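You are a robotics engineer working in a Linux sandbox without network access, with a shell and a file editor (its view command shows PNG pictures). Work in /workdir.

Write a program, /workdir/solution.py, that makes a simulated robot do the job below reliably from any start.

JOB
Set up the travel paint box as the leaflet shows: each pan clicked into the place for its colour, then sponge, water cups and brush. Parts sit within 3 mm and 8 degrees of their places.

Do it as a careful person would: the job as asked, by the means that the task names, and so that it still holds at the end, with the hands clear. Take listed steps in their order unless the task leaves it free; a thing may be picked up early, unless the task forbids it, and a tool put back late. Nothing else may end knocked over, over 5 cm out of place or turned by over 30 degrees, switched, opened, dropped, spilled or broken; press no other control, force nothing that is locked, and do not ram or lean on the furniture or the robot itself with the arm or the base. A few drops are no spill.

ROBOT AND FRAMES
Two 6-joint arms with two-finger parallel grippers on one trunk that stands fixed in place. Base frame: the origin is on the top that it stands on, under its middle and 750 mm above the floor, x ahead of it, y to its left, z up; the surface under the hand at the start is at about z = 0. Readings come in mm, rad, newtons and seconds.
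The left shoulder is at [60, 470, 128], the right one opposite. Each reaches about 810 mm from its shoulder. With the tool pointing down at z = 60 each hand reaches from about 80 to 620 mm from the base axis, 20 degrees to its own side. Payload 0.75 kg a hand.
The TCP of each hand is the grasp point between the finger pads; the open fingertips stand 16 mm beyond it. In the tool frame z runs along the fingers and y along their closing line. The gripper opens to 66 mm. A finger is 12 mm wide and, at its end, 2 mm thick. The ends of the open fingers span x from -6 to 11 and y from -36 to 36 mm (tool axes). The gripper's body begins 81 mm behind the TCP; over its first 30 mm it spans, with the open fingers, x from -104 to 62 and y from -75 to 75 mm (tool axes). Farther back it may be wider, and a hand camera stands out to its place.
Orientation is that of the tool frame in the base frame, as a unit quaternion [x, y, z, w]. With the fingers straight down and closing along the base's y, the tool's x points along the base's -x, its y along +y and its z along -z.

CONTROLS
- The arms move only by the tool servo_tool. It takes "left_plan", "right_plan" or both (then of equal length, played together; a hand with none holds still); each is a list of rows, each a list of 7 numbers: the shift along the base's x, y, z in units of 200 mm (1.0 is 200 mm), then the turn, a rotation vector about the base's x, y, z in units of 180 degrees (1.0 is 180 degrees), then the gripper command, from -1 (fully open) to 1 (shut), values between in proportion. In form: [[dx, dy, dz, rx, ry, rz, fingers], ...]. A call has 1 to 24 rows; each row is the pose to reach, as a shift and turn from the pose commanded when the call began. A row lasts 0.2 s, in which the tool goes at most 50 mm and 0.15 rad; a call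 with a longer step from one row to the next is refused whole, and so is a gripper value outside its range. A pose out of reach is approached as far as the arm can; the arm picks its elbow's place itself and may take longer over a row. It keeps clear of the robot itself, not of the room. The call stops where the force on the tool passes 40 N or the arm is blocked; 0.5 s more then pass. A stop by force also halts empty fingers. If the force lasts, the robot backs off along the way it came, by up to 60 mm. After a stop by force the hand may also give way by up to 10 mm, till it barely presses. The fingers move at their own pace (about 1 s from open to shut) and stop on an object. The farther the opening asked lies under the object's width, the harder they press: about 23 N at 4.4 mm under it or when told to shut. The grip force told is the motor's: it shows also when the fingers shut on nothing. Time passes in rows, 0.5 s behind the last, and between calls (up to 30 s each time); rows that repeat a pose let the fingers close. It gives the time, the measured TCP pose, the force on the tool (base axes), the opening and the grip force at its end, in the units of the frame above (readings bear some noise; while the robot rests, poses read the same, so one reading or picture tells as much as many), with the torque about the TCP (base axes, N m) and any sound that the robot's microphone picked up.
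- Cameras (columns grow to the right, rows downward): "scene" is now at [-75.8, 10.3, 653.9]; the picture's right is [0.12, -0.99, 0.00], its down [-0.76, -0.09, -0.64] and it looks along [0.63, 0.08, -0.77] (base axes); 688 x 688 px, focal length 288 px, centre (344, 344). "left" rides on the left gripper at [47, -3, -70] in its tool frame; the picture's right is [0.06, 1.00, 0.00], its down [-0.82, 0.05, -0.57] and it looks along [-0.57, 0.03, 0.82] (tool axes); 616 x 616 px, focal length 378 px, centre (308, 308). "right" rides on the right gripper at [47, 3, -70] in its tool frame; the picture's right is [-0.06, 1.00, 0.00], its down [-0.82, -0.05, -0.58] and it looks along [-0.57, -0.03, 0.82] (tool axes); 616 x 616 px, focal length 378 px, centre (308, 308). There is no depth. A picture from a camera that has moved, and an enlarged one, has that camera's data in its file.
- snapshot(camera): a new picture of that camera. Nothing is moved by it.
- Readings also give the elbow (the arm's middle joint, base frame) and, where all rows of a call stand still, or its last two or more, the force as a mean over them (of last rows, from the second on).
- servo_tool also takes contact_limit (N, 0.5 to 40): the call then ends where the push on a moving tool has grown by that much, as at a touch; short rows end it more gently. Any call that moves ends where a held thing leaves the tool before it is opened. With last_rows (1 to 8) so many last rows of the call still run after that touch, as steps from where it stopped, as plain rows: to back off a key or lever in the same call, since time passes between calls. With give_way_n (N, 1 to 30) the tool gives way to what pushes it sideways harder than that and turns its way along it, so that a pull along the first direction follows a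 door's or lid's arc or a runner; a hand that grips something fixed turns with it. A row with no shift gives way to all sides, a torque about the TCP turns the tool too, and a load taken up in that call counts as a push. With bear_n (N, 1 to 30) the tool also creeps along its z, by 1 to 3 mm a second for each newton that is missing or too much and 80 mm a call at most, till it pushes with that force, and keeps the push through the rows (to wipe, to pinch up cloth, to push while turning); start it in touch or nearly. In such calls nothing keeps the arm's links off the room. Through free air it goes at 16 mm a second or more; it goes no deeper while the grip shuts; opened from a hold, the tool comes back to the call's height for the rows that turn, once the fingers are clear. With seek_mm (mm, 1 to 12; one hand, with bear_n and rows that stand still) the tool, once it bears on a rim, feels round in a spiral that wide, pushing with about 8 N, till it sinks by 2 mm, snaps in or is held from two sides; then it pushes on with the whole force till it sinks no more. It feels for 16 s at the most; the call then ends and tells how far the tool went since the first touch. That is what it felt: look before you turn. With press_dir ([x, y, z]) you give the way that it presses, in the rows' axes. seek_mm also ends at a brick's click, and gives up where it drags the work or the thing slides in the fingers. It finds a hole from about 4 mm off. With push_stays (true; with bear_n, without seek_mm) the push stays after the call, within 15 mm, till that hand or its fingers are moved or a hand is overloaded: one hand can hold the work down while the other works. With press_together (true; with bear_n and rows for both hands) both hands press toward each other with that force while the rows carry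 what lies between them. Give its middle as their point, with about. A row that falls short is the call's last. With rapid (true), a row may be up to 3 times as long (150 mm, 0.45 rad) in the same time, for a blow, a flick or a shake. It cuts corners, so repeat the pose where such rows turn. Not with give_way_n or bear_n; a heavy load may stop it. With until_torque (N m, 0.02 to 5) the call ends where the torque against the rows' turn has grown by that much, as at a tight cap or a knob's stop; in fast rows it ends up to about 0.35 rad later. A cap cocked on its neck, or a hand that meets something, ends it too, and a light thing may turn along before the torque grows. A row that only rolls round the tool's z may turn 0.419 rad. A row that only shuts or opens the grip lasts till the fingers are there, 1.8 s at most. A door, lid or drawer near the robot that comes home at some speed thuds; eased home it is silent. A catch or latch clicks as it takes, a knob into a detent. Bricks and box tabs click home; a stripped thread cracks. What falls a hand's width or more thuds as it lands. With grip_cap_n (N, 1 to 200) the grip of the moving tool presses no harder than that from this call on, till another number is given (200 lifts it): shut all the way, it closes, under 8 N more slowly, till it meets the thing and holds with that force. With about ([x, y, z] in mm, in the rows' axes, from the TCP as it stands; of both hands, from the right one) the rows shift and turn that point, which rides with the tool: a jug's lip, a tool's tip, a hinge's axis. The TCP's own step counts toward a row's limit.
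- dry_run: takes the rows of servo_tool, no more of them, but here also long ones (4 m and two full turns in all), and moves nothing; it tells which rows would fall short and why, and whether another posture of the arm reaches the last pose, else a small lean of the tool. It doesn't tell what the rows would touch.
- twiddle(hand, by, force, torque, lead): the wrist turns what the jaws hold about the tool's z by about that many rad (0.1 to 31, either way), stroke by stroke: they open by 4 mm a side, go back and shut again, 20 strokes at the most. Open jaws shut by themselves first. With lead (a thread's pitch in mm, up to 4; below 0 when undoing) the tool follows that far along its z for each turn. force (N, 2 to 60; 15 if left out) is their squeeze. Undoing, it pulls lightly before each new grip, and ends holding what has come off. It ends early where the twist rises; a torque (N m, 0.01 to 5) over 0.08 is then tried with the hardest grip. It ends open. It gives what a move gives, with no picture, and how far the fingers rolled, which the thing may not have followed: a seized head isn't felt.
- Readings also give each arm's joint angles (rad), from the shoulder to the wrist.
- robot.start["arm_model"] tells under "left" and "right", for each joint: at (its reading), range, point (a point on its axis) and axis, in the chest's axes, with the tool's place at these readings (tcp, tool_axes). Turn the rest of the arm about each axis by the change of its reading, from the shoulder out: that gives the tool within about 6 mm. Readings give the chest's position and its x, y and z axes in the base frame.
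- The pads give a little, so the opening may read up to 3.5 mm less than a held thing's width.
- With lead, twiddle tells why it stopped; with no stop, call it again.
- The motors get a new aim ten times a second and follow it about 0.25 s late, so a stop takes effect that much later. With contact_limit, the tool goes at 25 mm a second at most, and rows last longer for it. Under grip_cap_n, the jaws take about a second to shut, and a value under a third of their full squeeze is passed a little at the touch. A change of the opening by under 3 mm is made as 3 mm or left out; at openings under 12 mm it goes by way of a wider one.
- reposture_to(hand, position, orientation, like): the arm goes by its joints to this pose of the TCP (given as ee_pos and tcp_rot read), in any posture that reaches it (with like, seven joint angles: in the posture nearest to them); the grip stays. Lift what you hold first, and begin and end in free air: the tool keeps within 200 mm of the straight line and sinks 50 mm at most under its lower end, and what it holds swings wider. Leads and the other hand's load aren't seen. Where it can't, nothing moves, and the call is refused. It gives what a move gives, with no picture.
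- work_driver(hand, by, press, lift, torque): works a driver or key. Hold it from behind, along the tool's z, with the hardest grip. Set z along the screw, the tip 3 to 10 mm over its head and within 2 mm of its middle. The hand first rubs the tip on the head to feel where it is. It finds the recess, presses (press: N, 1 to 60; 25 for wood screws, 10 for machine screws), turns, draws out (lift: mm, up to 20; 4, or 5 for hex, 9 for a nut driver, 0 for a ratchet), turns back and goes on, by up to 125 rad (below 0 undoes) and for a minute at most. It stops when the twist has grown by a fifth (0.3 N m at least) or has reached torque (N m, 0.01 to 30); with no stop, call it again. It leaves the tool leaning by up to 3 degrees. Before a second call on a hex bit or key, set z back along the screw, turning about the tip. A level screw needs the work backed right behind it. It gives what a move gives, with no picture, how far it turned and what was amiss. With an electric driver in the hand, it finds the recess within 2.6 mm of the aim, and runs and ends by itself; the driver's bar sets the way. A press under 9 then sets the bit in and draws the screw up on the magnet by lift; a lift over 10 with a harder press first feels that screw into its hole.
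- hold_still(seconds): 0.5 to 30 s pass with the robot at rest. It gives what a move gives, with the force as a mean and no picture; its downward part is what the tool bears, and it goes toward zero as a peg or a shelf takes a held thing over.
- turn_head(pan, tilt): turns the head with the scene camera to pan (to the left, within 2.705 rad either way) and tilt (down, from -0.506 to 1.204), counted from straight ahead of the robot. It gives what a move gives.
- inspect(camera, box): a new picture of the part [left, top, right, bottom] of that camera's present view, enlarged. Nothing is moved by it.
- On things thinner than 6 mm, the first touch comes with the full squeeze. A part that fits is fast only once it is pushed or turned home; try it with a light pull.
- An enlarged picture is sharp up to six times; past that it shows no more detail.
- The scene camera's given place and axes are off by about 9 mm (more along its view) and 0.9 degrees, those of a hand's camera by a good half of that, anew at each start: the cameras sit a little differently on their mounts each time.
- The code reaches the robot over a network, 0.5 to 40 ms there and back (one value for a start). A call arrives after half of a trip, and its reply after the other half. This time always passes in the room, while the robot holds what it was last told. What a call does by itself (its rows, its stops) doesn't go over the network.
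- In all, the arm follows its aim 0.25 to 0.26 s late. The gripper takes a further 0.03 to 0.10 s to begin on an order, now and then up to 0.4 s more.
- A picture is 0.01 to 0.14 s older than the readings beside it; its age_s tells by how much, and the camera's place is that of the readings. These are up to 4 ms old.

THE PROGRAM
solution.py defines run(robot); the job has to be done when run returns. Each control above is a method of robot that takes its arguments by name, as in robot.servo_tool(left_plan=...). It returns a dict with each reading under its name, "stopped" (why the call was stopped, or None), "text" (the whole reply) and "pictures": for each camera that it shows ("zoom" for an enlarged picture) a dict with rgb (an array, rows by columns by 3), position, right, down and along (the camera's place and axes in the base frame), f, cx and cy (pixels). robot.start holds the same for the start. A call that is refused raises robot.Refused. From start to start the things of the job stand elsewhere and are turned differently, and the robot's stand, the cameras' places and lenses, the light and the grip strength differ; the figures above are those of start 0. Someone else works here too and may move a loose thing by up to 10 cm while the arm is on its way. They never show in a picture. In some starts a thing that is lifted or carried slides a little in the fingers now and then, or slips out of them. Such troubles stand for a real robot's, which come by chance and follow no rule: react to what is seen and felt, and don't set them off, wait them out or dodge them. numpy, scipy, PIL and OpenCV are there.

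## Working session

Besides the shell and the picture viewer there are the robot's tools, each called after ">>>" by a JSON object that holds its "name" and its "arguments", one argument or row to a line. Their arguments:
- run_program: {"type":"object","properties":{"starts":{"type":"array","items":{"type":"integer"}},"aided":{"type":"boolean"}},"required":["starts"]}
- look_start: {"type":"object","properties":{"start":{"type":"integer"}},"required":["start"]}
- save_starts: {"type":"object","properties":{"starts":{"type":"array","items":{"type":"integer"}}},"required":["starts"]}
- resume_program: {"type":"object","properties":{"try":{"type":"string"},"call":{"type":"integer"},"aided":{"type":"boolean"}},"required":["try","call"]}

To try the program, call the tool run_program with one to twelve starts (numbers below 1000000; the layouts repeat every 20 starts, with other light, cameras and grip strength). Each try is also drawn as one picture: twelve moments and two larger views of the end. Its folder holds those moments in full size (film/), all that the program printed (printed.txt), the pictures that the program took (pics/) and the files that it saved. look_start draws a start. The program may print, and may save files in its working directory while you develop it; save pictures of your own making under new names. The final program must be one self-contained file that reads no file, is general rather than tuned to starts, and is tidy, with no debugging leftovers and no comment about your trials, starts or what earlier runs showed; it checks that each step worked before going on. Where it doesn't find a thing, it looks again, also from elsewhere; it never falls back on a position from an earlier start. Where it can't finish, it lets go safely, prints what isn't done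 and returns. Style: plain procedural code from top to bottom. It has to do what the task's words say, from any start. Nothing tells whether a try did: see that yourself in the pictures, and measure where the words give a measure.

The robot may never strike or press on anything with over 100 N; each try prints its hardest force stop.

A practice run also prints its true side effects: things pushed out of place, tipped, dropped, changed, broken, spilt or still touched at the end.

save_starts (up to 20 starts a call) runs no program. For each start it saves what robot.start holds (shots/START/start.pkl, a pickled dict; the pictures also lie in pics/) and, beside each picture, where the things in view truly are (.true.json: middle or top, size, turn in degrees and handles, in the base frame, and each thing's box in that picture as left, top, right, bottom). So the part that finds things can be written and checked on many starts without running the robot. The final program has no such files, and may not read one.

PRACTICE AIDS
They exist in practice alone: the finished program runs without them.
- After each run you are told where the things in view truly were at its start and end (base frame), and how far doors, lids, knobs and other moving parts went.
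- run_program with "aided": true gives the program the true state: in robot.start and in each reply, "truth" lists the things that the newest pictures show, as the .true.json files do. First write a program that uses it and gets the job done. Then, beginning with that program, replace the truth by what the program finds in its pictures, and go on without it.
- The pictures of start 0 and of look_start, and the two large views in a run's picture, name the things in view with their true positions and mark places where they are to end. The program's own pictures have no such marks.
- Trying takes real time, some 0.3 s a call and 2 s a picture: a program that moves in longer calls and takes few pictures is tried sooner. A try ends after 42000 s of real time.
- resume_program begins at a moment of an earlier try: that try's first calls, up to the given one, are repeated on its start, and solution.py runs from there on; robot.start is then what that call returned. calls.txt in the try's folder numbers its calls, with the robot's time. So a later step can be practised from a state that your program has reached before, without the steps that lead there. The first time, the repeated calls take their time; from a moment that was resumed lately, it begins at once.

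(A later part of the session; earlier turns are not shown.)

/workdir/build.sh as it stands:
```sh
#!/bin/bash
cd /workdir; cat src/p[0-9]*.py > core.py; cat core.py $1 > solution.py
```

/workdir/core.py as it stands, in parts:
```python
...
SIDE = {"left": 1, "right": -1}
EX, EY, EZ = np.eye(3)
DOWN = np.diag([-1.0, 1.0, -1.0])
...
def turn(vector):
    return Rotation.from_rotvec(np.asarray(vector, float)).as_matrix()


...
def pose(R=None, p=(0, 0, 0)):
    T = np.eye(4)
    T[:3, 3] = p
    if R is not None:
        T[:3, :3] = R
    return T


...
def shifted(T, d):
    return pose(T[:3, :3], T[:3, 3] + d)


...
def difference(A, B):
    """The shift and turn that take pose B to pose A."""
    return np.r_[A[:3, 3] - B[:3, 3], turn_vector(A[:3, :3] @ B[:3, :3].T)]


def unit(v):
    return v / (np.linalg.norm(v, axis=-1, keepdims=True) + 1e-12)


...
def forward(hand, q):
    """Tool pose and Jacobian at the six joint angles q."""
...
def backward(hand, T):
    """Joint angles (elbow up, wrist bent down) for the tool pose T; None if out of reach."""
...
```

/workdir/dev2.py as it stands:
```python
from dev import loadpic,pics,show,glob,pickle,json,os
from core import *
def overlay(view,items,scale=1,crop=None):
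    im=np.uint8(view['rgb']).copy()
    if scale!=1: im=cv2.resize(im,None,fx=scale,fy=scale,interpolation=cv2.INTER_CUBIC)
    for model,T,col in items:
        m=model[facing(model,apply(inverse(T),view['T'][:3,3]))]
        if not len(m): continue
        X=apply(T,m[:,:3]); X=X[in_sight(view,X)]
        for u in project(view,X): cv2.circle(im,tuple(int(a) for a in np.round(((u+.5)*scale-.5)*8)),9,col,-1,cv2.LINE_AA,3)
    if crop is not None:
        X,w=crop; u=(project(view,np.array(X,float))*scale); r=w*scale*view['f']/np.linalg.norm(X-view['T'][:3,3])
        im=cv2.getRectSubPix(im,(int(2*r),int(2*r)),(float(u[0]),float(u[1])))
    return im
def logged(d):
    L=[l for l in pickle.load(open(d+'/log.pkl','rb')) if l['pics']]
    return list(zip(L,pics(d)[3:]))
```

```bash
cd /workdir; cat > src/p4_motion.py <<'E'


# ---------------------------------------------------------------- moving the arms
# "Read" poses and angles are those that the motors tell; "true" ones are corrected by the
# calibration. The aim is the pose last commanded; the joints trail it by their friction.

def read_pose(cell, hand):
    reply = cell["reply"]
    return pose(Rotation.from_quat(reply[hand + "_tcp_rot"]).as_matrix(), reply[hand + "_ee_pos"])


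def read_angles(cell, hand, T=None):
    """The joint angles, refined by the tool pose, which reads finer than they do."""
    T = read_pose(cell, hand) if T is None else T
    q = np.delete(np.array(cell["reply"][hand + "_joint angles"], float), 2)
    for _ in range(2):
        now, J = forward(hand, q)
        weight = np.array([1, 1, 1, 200, 200, 200])
        J = J * weight[:, None]
        q = q + np.linalg.solve(J.T @ J + 25 * np.eye(6), J.T @ (difference(T, now) * weight))
    return q


def weight_torques(hand, q):
    """The torque (N m) that the arm's own weight puts on each joint."""
    T, J = forward(hand, q)
    torques = -0.9 * (J[2] + np.cross(J[3:].T, -110 * T[:3, 2])[:, 2])
    fore = 0.45 * 300 * np.sin(q[1] + q[2])
    torques[1:3] += fore + 1.2 * (59.55 * np.cos(q[1]) + 300 * np.sin(q[1])), fore
    return torques * 0.00981


def send(cell, control, **arguments):
    reply = getattr(cell["robot"], control)(**arguments)
    cell["reply"] = reply
    return reply


def play(cell, hand, poses, grip=None, **options):
    """Runs the aim through the poses, in as few calls as their number allows."""
    arm = cell[hand]
    arm["grip"] = arm["grip"] if grip is None else grip
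    for first in range(0, len(poses), 24):
        part = poses[first:first + 24]
        rows = [(difference(T, arm["aim"]) / (200, 200, 200, np.pi, np.pi, np.pi)).tolist() + [arm["grip"]]
                for T in part]
        reply = send(cell, "servo_tool", **{hand + "_plan": rows}, **options)
        arm["aim"] = part[-1]
        if reply["stopped"]:
            break
    return reply


def straight(hand, q0, q1, pace=40):
    """Poses that take the tool in a straight line between two postures, with the roll unwound."""
    A, B = forward(hand, q0)[0], forward(hand, q1)[0]
    n = int(np.linalg.norm(B[:3, 3] - A[:3, 3]) / pace) + 1
    while True:
        poses = []
        for t in np.arange(1, n) / n:
            z = unit((1 - t) * A[:3, 2] + t * B[:3, 2])
            x = unit(np.cross(EY, z) if abs(z[1]) < 0.9 else np.cross(EX, z))
            q = backward(hand, pose(np.c_[x, np.cross(z, x), z], (1 - t) * A[:3, 3] + t * B[:3, 3]))
            between = (1 - t) * q0 + t * q1
            poses.append(forward(hand, between if q is None else np.r_[q[:5], between[5]])[0])
        poses.append(B)
        steps = np.array([difference(Q, P) for P, Q in zip([A] + poses, poses)])
        excess = max(np.linalg.norm(steps[:, :3], axis=1).max() / 48, np.linalg.norm(steps[:, 3:], axis=1).max() / 0.14)
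        if excess <= 1 or n > 200:
            return poses
        n = int(n * excess) + 1
E
cat > devhook.py <<'E'


import pickle, time
LOG=[]
def send(cell, control, **arguments):
    reply = getattr(cell["robot"], control)(**arguments)
    cell["reply"] = reply
    d={k:v for k,v in reply.items() if k!='pictures'}; d.update(control=control,args=arguments,tag=cell.get('tag'),pics={},aim={h:cell[h]['aim'].copy() for h in SIDE}); LOG.append(d)
    return reply
def save(): pickle.dump(LOG,open('log.pkl','wb'))
E
cat > exp.py <<'E'
def run(robot):
    cell=dict(robot=robot,reply=robot.start)
    for h in SIDE: cell[h]=dict(aim=read_pose(cell,h),grip=-1.)
    rng=np.random.default_rng(1); out=[]
    for h,s in SIDE.items():
        T=pose(DOWN,[300,480*s,300])
        q=read_angles(cell,h); play(cell,h,straight(h,q,backward(h,shifted(read_pose(cell,h),[0,0,60]))))
        r=send(cell,'reposture_to',hand=h,position=T[:3,3].tolist(),orientation=Rotation.from_matrix(T[:3,:3]).as_quat().tolist()); cell[h]['aim']=T
    for h,s in SIDE.items():
        for i in range(14):
            while True:
                p=rng.uniform([170,-30,100],[400,420,160])*[1,s,1]
                q=backward(h,pose(turn(rng.uniform(-1.5,1.5)*EZ)@turn(rng.uniform(-.4,.4)*EY)@DOWN,p))
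                if q is not None and abs(q[5])<2.8 and q[2]>.7: break
            for k in range(6):
                qq=q+rng.choice([-1,1],6)*rng.uniform(.02,.05,6)*(k>0)*[1,1,.7,1,1,1]
                q0=read_angles(cell,h); a0=backward(h,cell[h]['aim'])
                r=play(cell,h,straight(h,a0,qq)); q1=read_angles(cell,h)
                r=play(cell,h,[cell[h]['aim']]*3); q2=read_angles(cell,h)
                out.append((h,q0,a0,qq,q1,q2,r['stopped']))
        play(cell,h,straight(h,backward(h,cell[h]['aim']),backward(h,pose(DOWN,[300,480*s,300]))))
    pickle.dump(out,open('out.pkl','wb')); save()
E
./build.sh "devhook.py exp.py"
```

```text
(no output)
```

>>> {"name": "run_program", "arguments": {
  "starts": [2,9]
}}

```text
start 2: the program ran to its end; ended at 372 s after 342 calls; force stops 0; side effects: none; picture: runs/008_start2/film.png
truly, at the start (base frame, mm): firm sponge block middle [367.0, 395.0, 23.0], turned 68.0 degrees; small water cup middle [199.0, -102.0, 27.0], turned -96.0 degrees; small water cup middle [268.0, -70.0, 27.0], turned 75.0 degrees; short travel brush middle [466.0, -122.0, 28.0], turned -90.0 degrees; white full pan middle [318.0, -196.0, 19.0], turned 6.0 degrees; yellow full pan middle [480.0, 328.0, 19.0], turned -98.0 degrees; orange full pan middle [544.0, -161.0, 19.0], turned 118.0 degrees; red full pan middle [203.0, 368.0, 19.0], turned -18.0 degrees; pink full pan middle [195.0, 37.0, 19.0], turned -6.0 degrees; purple full pan middle [386.0, -209.0, 19.0], turned -127.0 degrees; blue full pan middle [196.0, 267.0, 19.0], turned 73.0 degrees; teal full pan middle [370.0, -150.0, 19.0], turned 3.0 degrees; green full pan middle [205.0, -209.0, 19.0], turned -116.0 degrees; brown full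 pan middle [451.0, 391.0, 19.0], turned 67.0 degrees; grey full pan middle [420.0, 348.0, 19.0], turned -97.0 degrees; black full pan middle [175.0, -53.0, 10.0], turned 145.0 degrees
truly, at the end (base frame, mm): firm sponge block middle [367.0, 395.0, 23.0], turned 68.0 degrees; small water cup middle [199.0, -102.0, 27.0], turned -96.0 degrees; small water cup middle [244.0, -139.0, 27.0], turned 72.0 degrees; short travel brush middle [466.0, -122.0, 28.0], turned -90.0 degrees; white full pan middle [318.0, -196.0, 19.0], turned 6.0 degrees; yellow full pan middle [480.0, 328.0, 19.0], turned -98.0 degrees; orange full pan middle [544.0, -161.0, 19.0], turned 118.0 degrees; red full pan middle [203.0, 368.0, 19.0], turned -18.0 degrees; pink full pan middle [195.0, 37.0, 19.0], turned -6.0 degrees; purple full pan middle [386.0, -209.0, 19.0], turned -127.0 degrees; blue full pan middle [196.0, 267.0, 19.0], turned 73.0 degrees; teal full pan middle [370.0, -150.0, 19.0], turned 3.0 degrees; green full pan middle [205.0, -209.0, 19.0], turned -116.0 degrees; brown full pan middle [451.0, 391.0, 19.0], turned 67.0 degrees; grey full pan middle [420.0, 348.0, 19.0], turned -97.0 degrees; black full pan middle [175.0, -53.0, 10.0], turned 145.0 degrees

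start 9: the program crashed; ended at 0 s after 0 calls; force stops 0; side effects: none; picture: runs/008_start9/film.png
truly, at the start (base frame, mm): firm sponge block middle [467.0, 221.0, 23.0], turned 135.0 degrees; small water cup middle [425.0, -182.0, 27.0], turned -173.0 degrees; small water cup middle [196.0, -231.0, 27.0], turned -56.0 degrees; short travel brush middle [466.0, -222.0, 28.0], turned -90.0 degrees; white full pan middle [257.0, -239.0, 19.0], turned -98.0 degrees; yellow full pan middle [331.0, 176.0, 19.0], turned -175.0 degrees; orange full pan middle [201.0, -31.0, 19.0], turned 163.0 degrees; red full pan middle [173.0, 297.0, 10.0], turned 175.0 degrees; pink full pan middle [302.0, 294.0, 19.0], turned 38.0 degrees; purple full pan middle [220.0, -178.0, 19.0], turned -27.0 degrees; blue full pan middle [420.0, 152.0, 19.0], turned -59.0 degrees; teal full pan middle [429.0, -268.0, 19.0], turned -99.0 degrees; green full pan middle [406.0, -310.0, 19.0], turned 106.0 degrees; brown full pan middle [208.0, 233.0, 19.0], turned 177.0 degrees; grey full pan middle [450.0, 286.0, 19.0], turned -165.0 degrees; black full pan middle [361.0, -202.0, 19.0], turned 91.0 degrees
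truly, at the end (base frame, mm): firm sponge block middle [467.0, 221.0, 23.0], turned 135.0 degrees; small water cup middle [425.0, -182.0, 27.0], turned -173.0 degrees; small water cup middle [196.0, -231.0, 27.0], turned -56.0 degrees; short travel brush middle [466.0, -222.0, 28.0], turned -90.0 degrees; white full pan middle [257.0, -239.0, 19.0], turned -98.0 degrees; yellow full pan middle [331.0, 176.0, 19.0], turned -175.0 degrees; orange full pan middle [201.0, -31.0, 19.0], turned 163.0 degrees; red full pan middle [173.0, 297.0, 10.0], turned 175.0 degrees; pink full pan middle [302.0, 294.0, 19.0], turned 38.0 degrees; purple full pan middle [220.0, -178.0, 19.0], turned -27.0 degrees; blue full pan middle [420.0, 152.0, 19.0], turned -59.0 degrees; teal full pan middle [429.0, -268.0, 19.0], turned -99.0 degrees; green full pan middle [406.0, -310.0, 19.0], turned 106.0 degrees; brown full pan middle [208.0, 233.0, 19.0], turned 177.0 degrees; grey full pan middle [450.0, 286.0, 19.0], turned -165.0 degrees; black full pan middle [361.0, -202.0, 19.0], turned 91.0 degrees
Traceback (most recent call last):
  File "solution.py", line 492, in run
    q=read_angles(cell,h); play(cell,h,straight(h,q,backward(h,shifted(read_pose(cell,h),[0,0,60]))))
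                                       ~~~~~~~~^^^^^^^^^^^^^^^^^^^^^^^^^^^^^^^^^^^^^^^^^^^^^^^^^^^^^
  File "solution.py", line 460, in straight
    A, B = forward(hand, q0)[0], forward(hand, q1)[0]
                                 ~~~~~~~^^^^^^^^^^
  File "solution.py", line 96, in forward
    c, n = np.cos(q[j]), np.sin(q[j])
                  ~^^^
TypeError: 'NoneType' object is not subscriptable
```

```bash
cd /workdir; cat > an3.py <<'E'
from dev2 import *
import sys
for d in sys.argv[1:]:
  O=pickle.load(open(d+'/out.pkl','rb'))
  for h in SIDE:
    o=[x for x in O if x[0]==h]; q0,a0,qq,q1,q2=(np.array([x[i] for x in o]) for i in range(1,6)); G=np.array([weight_torques(h,q) for q in q1])
    print(d,h,'stops',sum(x[6] is not None for x in o))
    for j in range(6):
        m=abs(q1[:,j]-q0[:,j])>.012; s=np.sign(q1[m,j]-q0[m,j]); lag=(qq-q1)[m,j]*1000; g=G[m,j]
        A=np.c_[np.ones(m.sum()),s,g,s*abs(g)]; c=np.linalg.lstsq(A.T@A+np.diag([0,0,.01,.01]),A.T@lag,rcond=None)[0]
        A2=A[:,:2]; c2=np.linalg.lstsq(A2,lag,rcond=None)[0]
        print('  j',j,m.sum(),c.round(1),'res %.1f'%(lag-A@c).std(),'simple',c2.round(1),'res %.1f'%(lag-A2@c2).std(),'creep %.1f'%((q2-q1)[:,j].std()*1000),'g %.1f..%.1f'%(g.min(),g.max()))
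E
python3 an3.py runs/008_start2 runs/008_start9
```

```text
runs/008_start2 left stops 0
  j 0 59 [0.1 4.2 0.  0. ] res 2.4 simple [0.1 4.2] res 2.4 creep 2.4 g -0.0..-0.0
  j 1 56 [-3.8 11.9 -2.4  1. ] res 2.8 simple [-15.6  16.2] res 4.5 creep 2.2 g 2.5..8.4
  j 2 56 [ 4.4 19.2 -3.1 -3. ] res 3.8 simple [-7.1  8.3] res 3.9 creep 2.9 g 3.2..4.1
  j 3 64 [ 0.4  2.9 -9.7  8.5] res 2.8 simple [1.1 4. ] res 3.1 creep 2.7 g -0.3..0.1
  j 4 65 [ 0.6  4.7 -7.9  0.7] res 3.7 simple [0.7 5. ] res 3.8 creep 2.7 g -0.3..0.2
  j 5 64 [ 0.8  5.5 -0.  -0. ] res 3.3 simple [0.8 5.5] res 3.3 creep 3.3 g -0.0..0.0
runs/008_start2 right stops 0
  j 0 61 [0.7 3.7 0.  0. ] res 2.7 simple [0.7 3.7] res 2.7 creep 2.5 g -0.0..-0.0
  j 1 55 [-3.2 12.4 -2.5  1.3] res 3.2 simple [-15.8  18.1] res 7.4 creep 2.9 g 0.2..9.0
  j 2 50 [ -3.6 -10.1  -1.4   5.5] res 4.4 simple [-8.9 10.7] res 4.5 creep 4.3 g 3.4..4.1
  j 3 60 [-0.6  3.6 -7.6  2.7] res 2.6 simple [-1.1  3.9] res 2.8 creep 2.4 g -0.1..0.3
  j 4 72 [  1.3   6.2  -4.3 -11.8] res 4.0 simple [1.4 5. ] res 4.1 creep 3.2 g -0.2..0.3
  j 5 67 [ 2.3  4.4 -0.   0. ] res 3.8 simple [2.3 4.4] res 3.8 creep 2.6 g -0.0..0.0Traceback (most recent call last):
  File "/workdir/an3.py", line 4, in <module>
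    O=pickle.load(open(d+'/out.pkl','rb'))
                  ~~~~^^^^^^^^^^^^^^^^^^^
FileNotFoundError: [Errno 2] No such file or directory: 'runs/008_start9/out.pkl'
```

```bash
cd /workdir && ls && cat build.sh && cat src/p1_geom.py
```

```text
an1.py
an2.py
an3.py
boxfit0.py
boxfit1.pkl
boxfit1.py
build.sh
cal0.py
core.py
cup0.py
cup1.py
dev.py
dev2.py
devhook.py
exp.py
fing0.py
fing1.py
lib0.py
lib1.py
pan0.py
parfit.py
pics
runs
shots
solution.py
src
start0
stats.py
#!/bin/bash
cd /workdir; cat src/p[0-9]*.py > core.py; cat core.py $1 > solution.py
import numpy as np
import cv2
from scipy.ndimage import gaussian_filter1d
from scipy.optimize import least_squares, linear_sum_assignment
from scipy.sparse import csr_matrix
from scipy.spatial import ConvexHull
from scipy.spatial.transform import Rotation

SIDE = {"left": 1, "right": -1}
EX, EY, EZ = np.eye(3)
DOWN = np.diag([-1.0, 1.0, -1.0])


# ---------------------------------------------------------------- geometry

def turn(vector):
    return Rotation.from_rotvec(np.asarray(vector, float)).as_matrix()


def turn_vector(R):
    return Rotation.from_matrix(R).as_rotvec()


def pose(R=None, p=(0, 0, 0)):
    T = np.eye(4)
    T[:3, 3] = p
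    if R is not None:
        T[:3, :3] = R
    return T


def inverse(T):
    return pose(T[:3, :3].T, -T[:3, :3].T @ T[:3, 3])


def apply(T, X):
    return np.asarray(X, float) @ T[:3, :3].T + T[:3, 3]


def shifted(T, d):
    return pose(T[:3, :3], T[:3, 3] + d)


def nudged(T, x):
    """T shifted by x[:3] and turned about its own origin by x[3:]."""
    return pose(turn(x[3:]) @ T[:3, :3], T[:3, 3] + x[:3])


def difference(A, B):
    """The shift and turn that take pose B to pose A."""
    return np.r_[A[:3, 3] - B[:3, 3], turn_vector(A[:3, :3] @ B[:3, :3].T)]


def unit(v):
    return v / (np.linalg.norm(v, axis=-1, keepdims=True) + 1e-12)


def corners(low, high):
    return np.array([(x, y, z) for x in (low[0], high[0]) for y in (low[1], high[1])
                     for z in (low[2], high[2])], float)


def solid(points):
    """The convex hull of points as planes: inside is where all are negative."""
    return np.unique(ConvexHull(points).equations.round(6), axis=0)


def moved_solid(T, planes):
    normals = planes[:, :3] @ T[:3, :3].T
    return np.c_[normals, planes[:, 3] - normals @ T[:3, 3]]


def clearance(planes, X):
    return (X @ planes[:, :3].T + planes[:, 3]).max(-1)


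def hides(planes, eye, X):
    """Which of the points X the solid hides from the eye."""
    start = planes[:, :3] @ eye + planes[:, 3]
    rate = (X - eye) @ planes[:, :3].T + 1e-9
    t = -start / rate
    enter = np.where(rate < 0, t, 0).max(1)
    leave = np.where(rate > 0, t, 1).min(1)
    return (np.minimum(leave, 1) - enter) * np.linalg.norm(X - eye, axis=1) > 0.3


# ---------------------------------------------------------------- the arms' kinematics

def forward(hand, q):
    """Tool pose and Jacobian at the six joint angles q."""
    s = SIDE[hand]
    links = ((60, 470 * s, 128), (0, 0, 0), (59.55, 0, 300), (0, 0, 0), (0, 0, 300), (0, 0, 0))
    R, p, axes, points = np.eye(3), np.zeros(3), np.zeros((6, 3)), np.zeros((6, 3))
    for j in range(6):
        p = p + R @ links[j]
        c, n = np.cos(q[j]), np.sin(q[j])
        if j in (1, 2, 4):
            axes[j], R = R[:, 1], R @ ((c, 0, n), (0, 1, 0), (-n, 0, c))
        else:
            axes[j], R = -s * R[:, 2], R @ ((c, s * n, 0), (-s * n, c, 0), (0, 0, 1))
        points[j] = p
    p = p + 199.8 * R[:, 2]
    return pose(R, p), np.hstack([np.cross(axes, p - points), axes]).T


def backward(hand, T):
    """Joint angles (elbow up, wrist bent down) for the tool pose T; None if out of reach."""
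    s = SIDE[hand]
    wrist = T[:3, 3] - 199.8 * T[:3, 2] - (60, 470 * s, 128)
    upper, fore, far = np.hypot(59.55, 300), 300, np.linalg.norm(wrist)
    if not 60 < far < upper + fore:
        return None
    lean = np.arctan2(np.hypot(*wrist[:2]), wrist[2])
    lean -= np.arccos((upper ** 2 + far ** 2 - fore ** 2) / (2 * upper * far))
    bend = np.pi - np.arccos((upper ** 2 + fore ** 2 - far ** 2) / (2 * upper * fore))
    crook = np.arctan2(59.55, 300)
    azimuth = np.arctan2(wrist[1], wrist[0])
    W = (turn(azimuth * EZ) @ turn((lean + bend) * EY)).T @ T[:3, :3]
    return np.array([-s * azimuth, lean - crook, bend + crook, -s * np.arctan2(W[1, 2], W[0, 2]),
                     np.arccos(np.clip(W[2, 2], -1, 1)), -s * np.arctan2(W[2, 1], -W[2, 0])])
```

```bash
cd /workdir && cat src/p2_models.py src/p3_vision.py
```

```text
# ---------------------------------------------------------------- what the things look like
# A model is a table of short edge pieces. Its columns: place, piece vector, the way to the
# brighter side (zero if unknown), the normals of the two faces that meet there, and its sort.

MARKING, OUTLINE, RIB = 0, 1, 2
NONE = np.zeros(3)


def line(a, b, sort, face=EZ, other=None, bright=NONE, spacing=3.0):
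    a, b = np.array(a, float), np.array(b, float)
    n = max(1, int(round(np.linalg.norm(b - a) / spacing)))
    rest = np.r_[(b - a) / n, bright, face, face if other is None else other, sort]
    return np.c_[a + np.outer((np.arange(n) + 0.5) / n, b - a), np.tile(rest, (n, 1))]


def block_model(size, spacing=3.0):
    half, rows = np.array(size) / 2, []
    for i in range(3):
        along, u, v = np.roll(np.eye(3), -i, 0)
        for a in (u, -u):
            for b in (v, -v):
                rows.append(line((a + b - 0.93 * along) * half, (a + b + 0.93 * along) * half,
                                 OUTLINE, a, b, spacing=spacing))
    return np.vstack(rows)


def pan_model(banded, size=(19, 30, 12), rim=1.0, band=(-3.0, 4.05), sunk=0.0):
    half, rows = np.array(size) / 2, [block_model(size)]
    for out, along in ((EX, EY), (-EX, EY), (EY, EX), (-EY, EX)):
        a, b = (out - along) * half, (out + along) * half
        top = (half[2] - sunk) * EZ - rim * out
        rows.append(line(a + top + 1.5 * rim * along, b + top - 1.5 * rim * along, MARKING, bright=out))
        for z, bright in zip(band, (-EZ, EZ)) if banded else ():
            rows.append(line(a + z * EZ + along, b + z * EZ - along, MARKING, out, bright=bright))
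    return np.vstack(rows)


def round_model(profile, facets=36, spacing=3.0):
    """The outline of a body turned about z, from its (radius, z) profile, bottom to top."""
    rows, step = [], 2 * np.pi / facets
    path = np.array([(0, profile[0][1])] + list(profile) + [(0, profile[-1][1])], float)
    slopes = unit(np.diff(path, axis=0))
    for angle in np.arange(facets) * step:
        at = lambda r, z, a: np.array([r * np.cos(angle + a), r * np.sin(angle + a), z])
        normal = lambda i, a: at(slopes[i, 1], -slopes[i, 0], a)
        for i in (1, len(path) - 2):
            rows.append(line(at(*path[i], -step / 2), at(*path[i], step / 2), OUTLINE,
                             normal(i - 1, 0), normal(i, 0), spacing=9))
        for i in np.nonzero(np.diff(path[:, 1]) > 3)[0]:
            rows.append(line(at(*path[i], 0), at(*path[i + 1], 0), OUTLINE,
                             normal(i, -step / 2), normal(i, step / 2), spacing=spacing))
    return np.vstack(rows)


def cup_model(r0=17, r1=17.1, lip=17.55, inner=15.35, z0=-13.6, z1=14.1):
    return np.vstack([round_model([(r0, z0), (r1, 12), (lip, 12), (lip, z1)]),
                      circle(z1 * EZ, inner, MARKING, 1)])


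def circle(centre, radius, sort, bright=0, pieces=36):
    rays = [np.array([np.cos(a), np.sin(a), 0]) for a in np.linspace(0, 2 * np.pi, pieces + 1)]
    return np.vstack([line(centre + radius * a, centre + radius * b, sort, bright=bright * a, spacing=9)
                      for a, b in zip(rays, rays[1:])])


def finger_model(gap, A=(9, -0.1, 16), A2=(9, 1.45, 16), B=(-1, -0.1, 16), C=(-12.1, 3, -14.6), D=(14.9, 15.3, -14.6)):
    rows = []
    for s in (1, -1):
        a, a2, b, c, d = (np.array(P) * (1, s, 1) + (0, s * gap / 2, 0) for P in (A, A2, B, C, D))
        for p, q, bright, n in ((a2, d, EX, 12), (a, b, -s * EY, 8), (b, c, -s * EY, 12)):
            rows.append(line(p + 0.08 * (q - p), q + 0.08 * (p - q), MARKING, -EZ, bright=bright,
                             spacing=0.84 * np.linalg.norm(q - p) / n))
    return np.vstack(rows)


def box_model(k=1.0455):
    rows = []
    for s in (1, -1):
        for i in range(7):
            y = 4.1 + 22 * (i - 3)
            rows.append(line((s * 13, y, 0), (s * 39, y, 0), RIB, spacing=4))
        for x in (10.04, 41.97):
            rows.append(line((s * x, -62, 0.27), (s * x, 70, 0.27), RIB, spacing=4))
        rows.append(line((-34, 90.9 + s * 9.38, 2.75), (34, 90.9 + s * 9.38, 2.75), RIB, spacing=4))
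        rows.append(line((s * 38.15, 84, 2.75), (s * 38.15, 98, 2.75), RIB))
        rows.append(circle(np.array([s * 26, -89.3, 2.06]), 18.17, RIB, pieces=28))
        rows.append(line((s * 57.9, -108, 8.76), (s * 57.9, 108, 8.76), RIB, spacing=6))
        rows.append(line((-52, s * 113.7, 8.76), (52, s * 113.7, 8.76), RIB, spacing=5))
    F = np.vstack(rows)
    F[:, :6] *= k
    return F


# ---------------------------------------------------------------- fitting models to pictures

def camera_pose(picture):
    axes = np.c_[picture["right"], picture["down"], picture["along"]]
    return pose(Rotation.from_matrix(axes).as_matrix(), picture["position"])


def make_view(picture, T, solids=()):
    """A picture with the pose of its camera and the solids that may hide things in it."""
    return {"rgb": np.asarray(picture["rgb"], np.float32), "T": T, "f": picture["f"],
            "c": np.array([picture["cx"], picture["cy"]]) - 0.5, "solids": list(solids)}


def project(view, X):
    local = (X - view["T"][:3, 3]) @ view["T"][:3, :3]
    return local[..., :2] / np.maximum(local[..., 2:], 1) * view["f"] + view["c"]


def rays(view, u):
    flat = (np.asarray(u, float) - view["c"]) / view["f"]
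    return np.concatenate([flat, np.ones_like(flat[..., :1])], -1) @ view["T"][:3, :3].T


def on_level(view, u, z):
    """Where the rays through the pixels u meet the height z."""
    eye, ray = view["T"][:3, 3], rays(view, u)
    return eye + ray * (z - eye[2]) / np.minimum(ray[..., 2:], -1e-3)


def sample(image, u, blank=0):
    flat = np.clip(u, -9999, 9999).reshape(len(u), -1, 2).astype(np.float32)
    values = cv2.remap(image, flat[..., 0], flat[..., 1], cv2.INTER_LINEAR, borderValue=(blank,) * 3)
    return values.reshape(u.shape[:-1] + image.shape[2:])


def in_sight(view, X, margin=3):
    u = project(view, X)
    seen = ((u > margin) & (u < np.array(view["rgb"].shape[1::-1]) - 1 - margin)).all(1)
    for planes in view["solids"]:
        seen &= ~hides(planes, view["T"][:3, 3], X)
    return seen


def facing(model, eyes):
    """Which edge pieces show from the eyes (given in the model's frame)."""
    to_eye = unit(eyes[..., None, :] - model[:, :3])
    a, b = (to_eye * model[:, 9:12]).sum(-1), (to_eye * model[:, 12:15]).sum(-1)
    return np.where(model[:, 15] == OUTLINE, a * b < 0, a > 0.22)


def match_edges(view, model, T, reach):
    """Seeks each visible edge piece of the model within reach (mm) across itself.

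    Gives the pieces' places, the planes through the eye in which the picture shows them,
    how strongly it shows them (0 to 1), and their lengths as seen."""
    eye = view["T"][:3, 3]
    model = model[facing(model, apply(inverse(T), eye))]
    model = model[in_sight(view, apply(T, model[:, :3]))]
    X = apply(T, model[:, :3])
    if len(X) < 6:
        return X[:0], X[:0], np.zeros(0), np.zeros(0)
    u = project(view, X)
    scale = view["f"] / ((X - eye) @ view["T"][:3, 2])
    along = project(view, X + model[:, 3:6] @ T[:3, :3].T) - u
    across = unit(along[:, ::-1] * (1, -1))
    to_bright = ((project(view, X + model[:, 6:9] @ T[:3, :3].T) - u) * across).sum(1)
    across[to_bright < 0] *= -1
    pixel = 1 / np.median(scale)
    step = max(min(0.5 * pixel, 0.2), reach / 14)
    edge_blur, rib_blur = max(0.8 * pixel, 0.12 * reach) / step, max(0.8, pixel) / step
    is_rib = model[:, 15] == RIB
    n = int(reach / step + 3 * (rib_blur if is_rib.any() else edge_blur)) + 2
    offsets = np.arange(-n, n + 1) * step
    grid = (u[:, None, None] + (across * scale[:, None])[:, None, None] * offsets[:, None, None]
            + along[:, None, None] * np.linspace(-0.4, 0.4, 5)[:, None])
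    profile = sample(view["rgb"], grid, np.nan).mean(2)
    level = gaussian_filter1d(profile, 2 * edge_blur, axis=1, truncate=2, mode="nearest")
    level = np.nanmean(np.nan_to_num(level[:, n - 1:n + 2], nan=99), axis=(1, 2))[:, None] + 20
    slope = gaussian_filter1d(profile, edge_blur, order=1, axis=1, truncate=3) * (2.5 * edge_blur)
    signed = np.abs(model[:, 6:9]).any(1)[:, None]
    response = np.where(signed, (slope.mean(2) + slope.max(2)) / 2, np.sqrt((slope ** 2).mean(2)) * 1.2)
    if is_rib.any():
        grey = profile[is_rib].mean(2)
        response[is_rib] = gaussian_filter1d(grey, rib_blur, order=2, axis=1, truncate=3) * (-4 * rib_blur ** 2)
    response = np.nan_to_num(response / level)
    low, mid, high = response[:, :-2], response[:, 1:-1], response[:, 2:]
    offsets = offsets[1:-1]
    strength = np.clip(mid, 0, None) ** 2 / (mid ** 2 + 0.08 ** 2)
    strength *= (mid >= low) & (mid > high) & (np.abs(offsets) <= reach)
    best = np.arange(len(u)), np.argmax(strength * (1 + 0.3 * np.tanh(mid)) / (1 + (offsets / reach) ** 2), 1)
    low, mid, high = low[best], mid[best], high[best]
    shift = offsets[best[1]] + step * np.clip((low - high) / (2 * (low - 2 * mid + high) - 1e-9), -1, 1)
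    found = u + across * (shift * scale)[:, None]
    planes = unit(np.cross(rays(view, found), rays(view, found + along)))
    return X, planes, strength[best], np.linalg.norm(along, axis=1) / scale


def fit_model(view, model, T, reaches, prior=None, spread=(30, 30, 30, 1, 1, 1)):
    """Refines the pose T of a model, held to the prior within spread (mm and rad).

    Gives the pose, the share of the visible edge length that fits, and that length."""
    eye, prior, spread = view["T"][:3, 3], T if prior is None else prior, np.array(spread, float)
    pixel = np.linalg.norm(T[:3, 3] - eye) / view["f"]
    for reach in reaches:
        reach = max(reach, 1.5 * pixel)
        X, planes, strength, length = match_edges(view, model, T, reach)
        if len(X) == 0:
            return T, 0.0, 0.0
        local = apply(inverse(T), X)
        for noise in (reach / 2, reach / 3, reach / 5):
            X = apply(T, local)
            miss = ((X - eye) * planes).sum(1)
            J = np.c_[planes, np.cross(X - T[:3, 3], planes)]
            weight = strength * length / (noise ** 2 + miss ** 2) / 6
            H = (J.T * weight) @ J + np.diag(spread ** -2)
            T = nudged(T, -np.linalg.solve(H, J.T @ (weight * miss) + difference(T, prior) / spread ** 2))
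    miss = ((apply(T, local) - eye) * planes).sum(1)
    fits = strength * np.exp(-0.5 * (miss / max(0.3, 0.6 * pixel)) ** 2)
    return T, (fits * length).sum() / length.sum(), length.sum()


def edge_maps(view, centre, cell, half):
    """Edge strength round centre on a coarse grid: 16 signed and 8 unsigned directions."""
    eye = view["T"][:3, 3]
    far, z = np.linalg.norm(centre - eye), unit(centre - eye)
    x = unit(np.cross(view["T"][:3, 1], z))
    R = np.c_[x, np.cross(z, x), z]
    fine = (np.arange(4 * (2 * half + 1)) - 4 * half - 1.5) * cell / 4
    X = centre + fine[None, :, None] * R[:, 0] + fine[:, None, None] * R[:, 1]
    blur = 0.12 * cell * view["f"] / far
    image = cv2.GaussianBlur(view["rgb"], (0, 0), blur) if blur > 0.5 else view["rgb"]
    image = cv2.GaussianBlur(sample(image, project(view, X), np.nan), (0, 0), 0.8)
    level = cv2.blur(np.nan_to_num(image.mean(2), nan=99), (5, 5))[..., None] + 20
    gx, gy = (np.nan_to_num(cv2.Sobel(image, cv2.CV_32F, *d) / level) * 0.35 for d in ((1, 0), (0, 1)))
    total = (gx ** 2 + gy ** 2).sum(2) + 1e-6
    maps = np.zeros((24, 2 * half + 1, 2 * half + 1), np.float32)
    for k in range(8):
        g = gx * np.float32(np.cos(k * np.pi / 8)) + gy * np.float32(np.sin(k * np.pi / 8))
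        power = (g ** 2).sum(2)
        strength = power / (power + 3 * 0.08 ** 2) * (power / total) ** 3
        rising = g.sum(2) > 0
        for i, m in ((k, strength * rising), (k + 8, strength * ~rising), (k + 16, strength)):
            wide = 0.6 * cv2.dilate(m, np.ones((8, 8))) + 0.4 * cv2.dilate(m, np.ones((4, 4)))
            maps[i] = wide[2::4, 2::4]
    return maps, R, far


def propose(view, model, turns, centre, radius, cell, count):
    """The poses within radius of centre, as seen, in which the model best meets the edges."""
    own = int(1.2 * np.linalg.norm(model[:, :3], axis=1).max() / cell) + 1
    free = int(np.ceil(radius / cell))
    maps, R, far = edge_maps(view, centre, cell, own + free)
    local = np.einsum("ji,hjk->hik", R, turns).astype(np.float32)
    h, k = np.nonzero(facing(model, -far * local[:, 2]))
    X, D, B = (np.einsum("nij,nj->ni", local[h], model[k, i:i + 3].astype(np.float32)) for i in (0, 3, 6))
    u = X[:, :2] * far / (far + X[:, 2:])
    D, B = (V[:, :2] - V[:, 2:] * u / far for V in (D, B))
    across = D[:, ::-1] * (1, -1)
    across[(across * B).sum(1) < 0] *= -1
    way = np.round(np.arctan2(across[:, 1], across[:, 0]) * 8 / np.pi).astype(int) % 16
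    way = np.where(np.abs(B).any(1), way, 16 + way % 8)
    at = np.clip(np.round(u / cell).astype(int) + own, 0, 2 * own)
    used, column = np.unique(np.ravel_multi_index((way, at[:, 1], at[:, 0]), (24, 2 * own + 1, 2 * own + 1)),
                             return_inverse=True)
    windows = np.lib.stride_tricks.sliding_window_view(maps - 0.4, (2 * free + 1,) * 2, axis=(1, 2))
    windows = windows[np.unravel_index(used, windows.shape[:3])].reshape(len(used), -1)
    lengths = csr_matrix((np.linalg.norm(D, axis=1).astype(np.float32), (h, column)), (len(turns), len(used)))
    scores = lengths @ windows
    shifts = (np.stack(np.unravel_index(scores.argmax(1), (2 * free + 1,) * 2), 1) - free) * cell
    poses = []
    for i in np.argsort(-scores.max(1))[:40 * count]:
        T = pose(turns[i], centre + R[:, 1] * shifts[i, 0] + R[:, 0] * shifts[i, 1])
        if all(np.linalg.norm(T[:3, 3] - P[:3, 3]) > 3 * cell or T[:3, 2] @ P[:3, 2] < 0.93
               or abs(T[:3, 1] @ P[:3, 1]) < 0.96 for P in poses):
            poses.append(T)
        if len(poses) == count:
            break
    return poses


def turn_grid(spins, step=15):
    """Orientations: z axes all over the sphere, each with so many spins in half a turn."""
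    turns = []
    for tilt in np.radians(np.arange(0, 181, step)):
        ways = max(1, int(round(360 * np.sin(tilt) / step)))
        for way in np.arange(ways) * 2 * np.pi / ways:
            lean = turn(way * EZ) @ turn(tilt * EY)
            turns += [lean @ turn(a * EZ) for a in np.arange(spins) * np.pi / spins]
    return np.array(turns)
```

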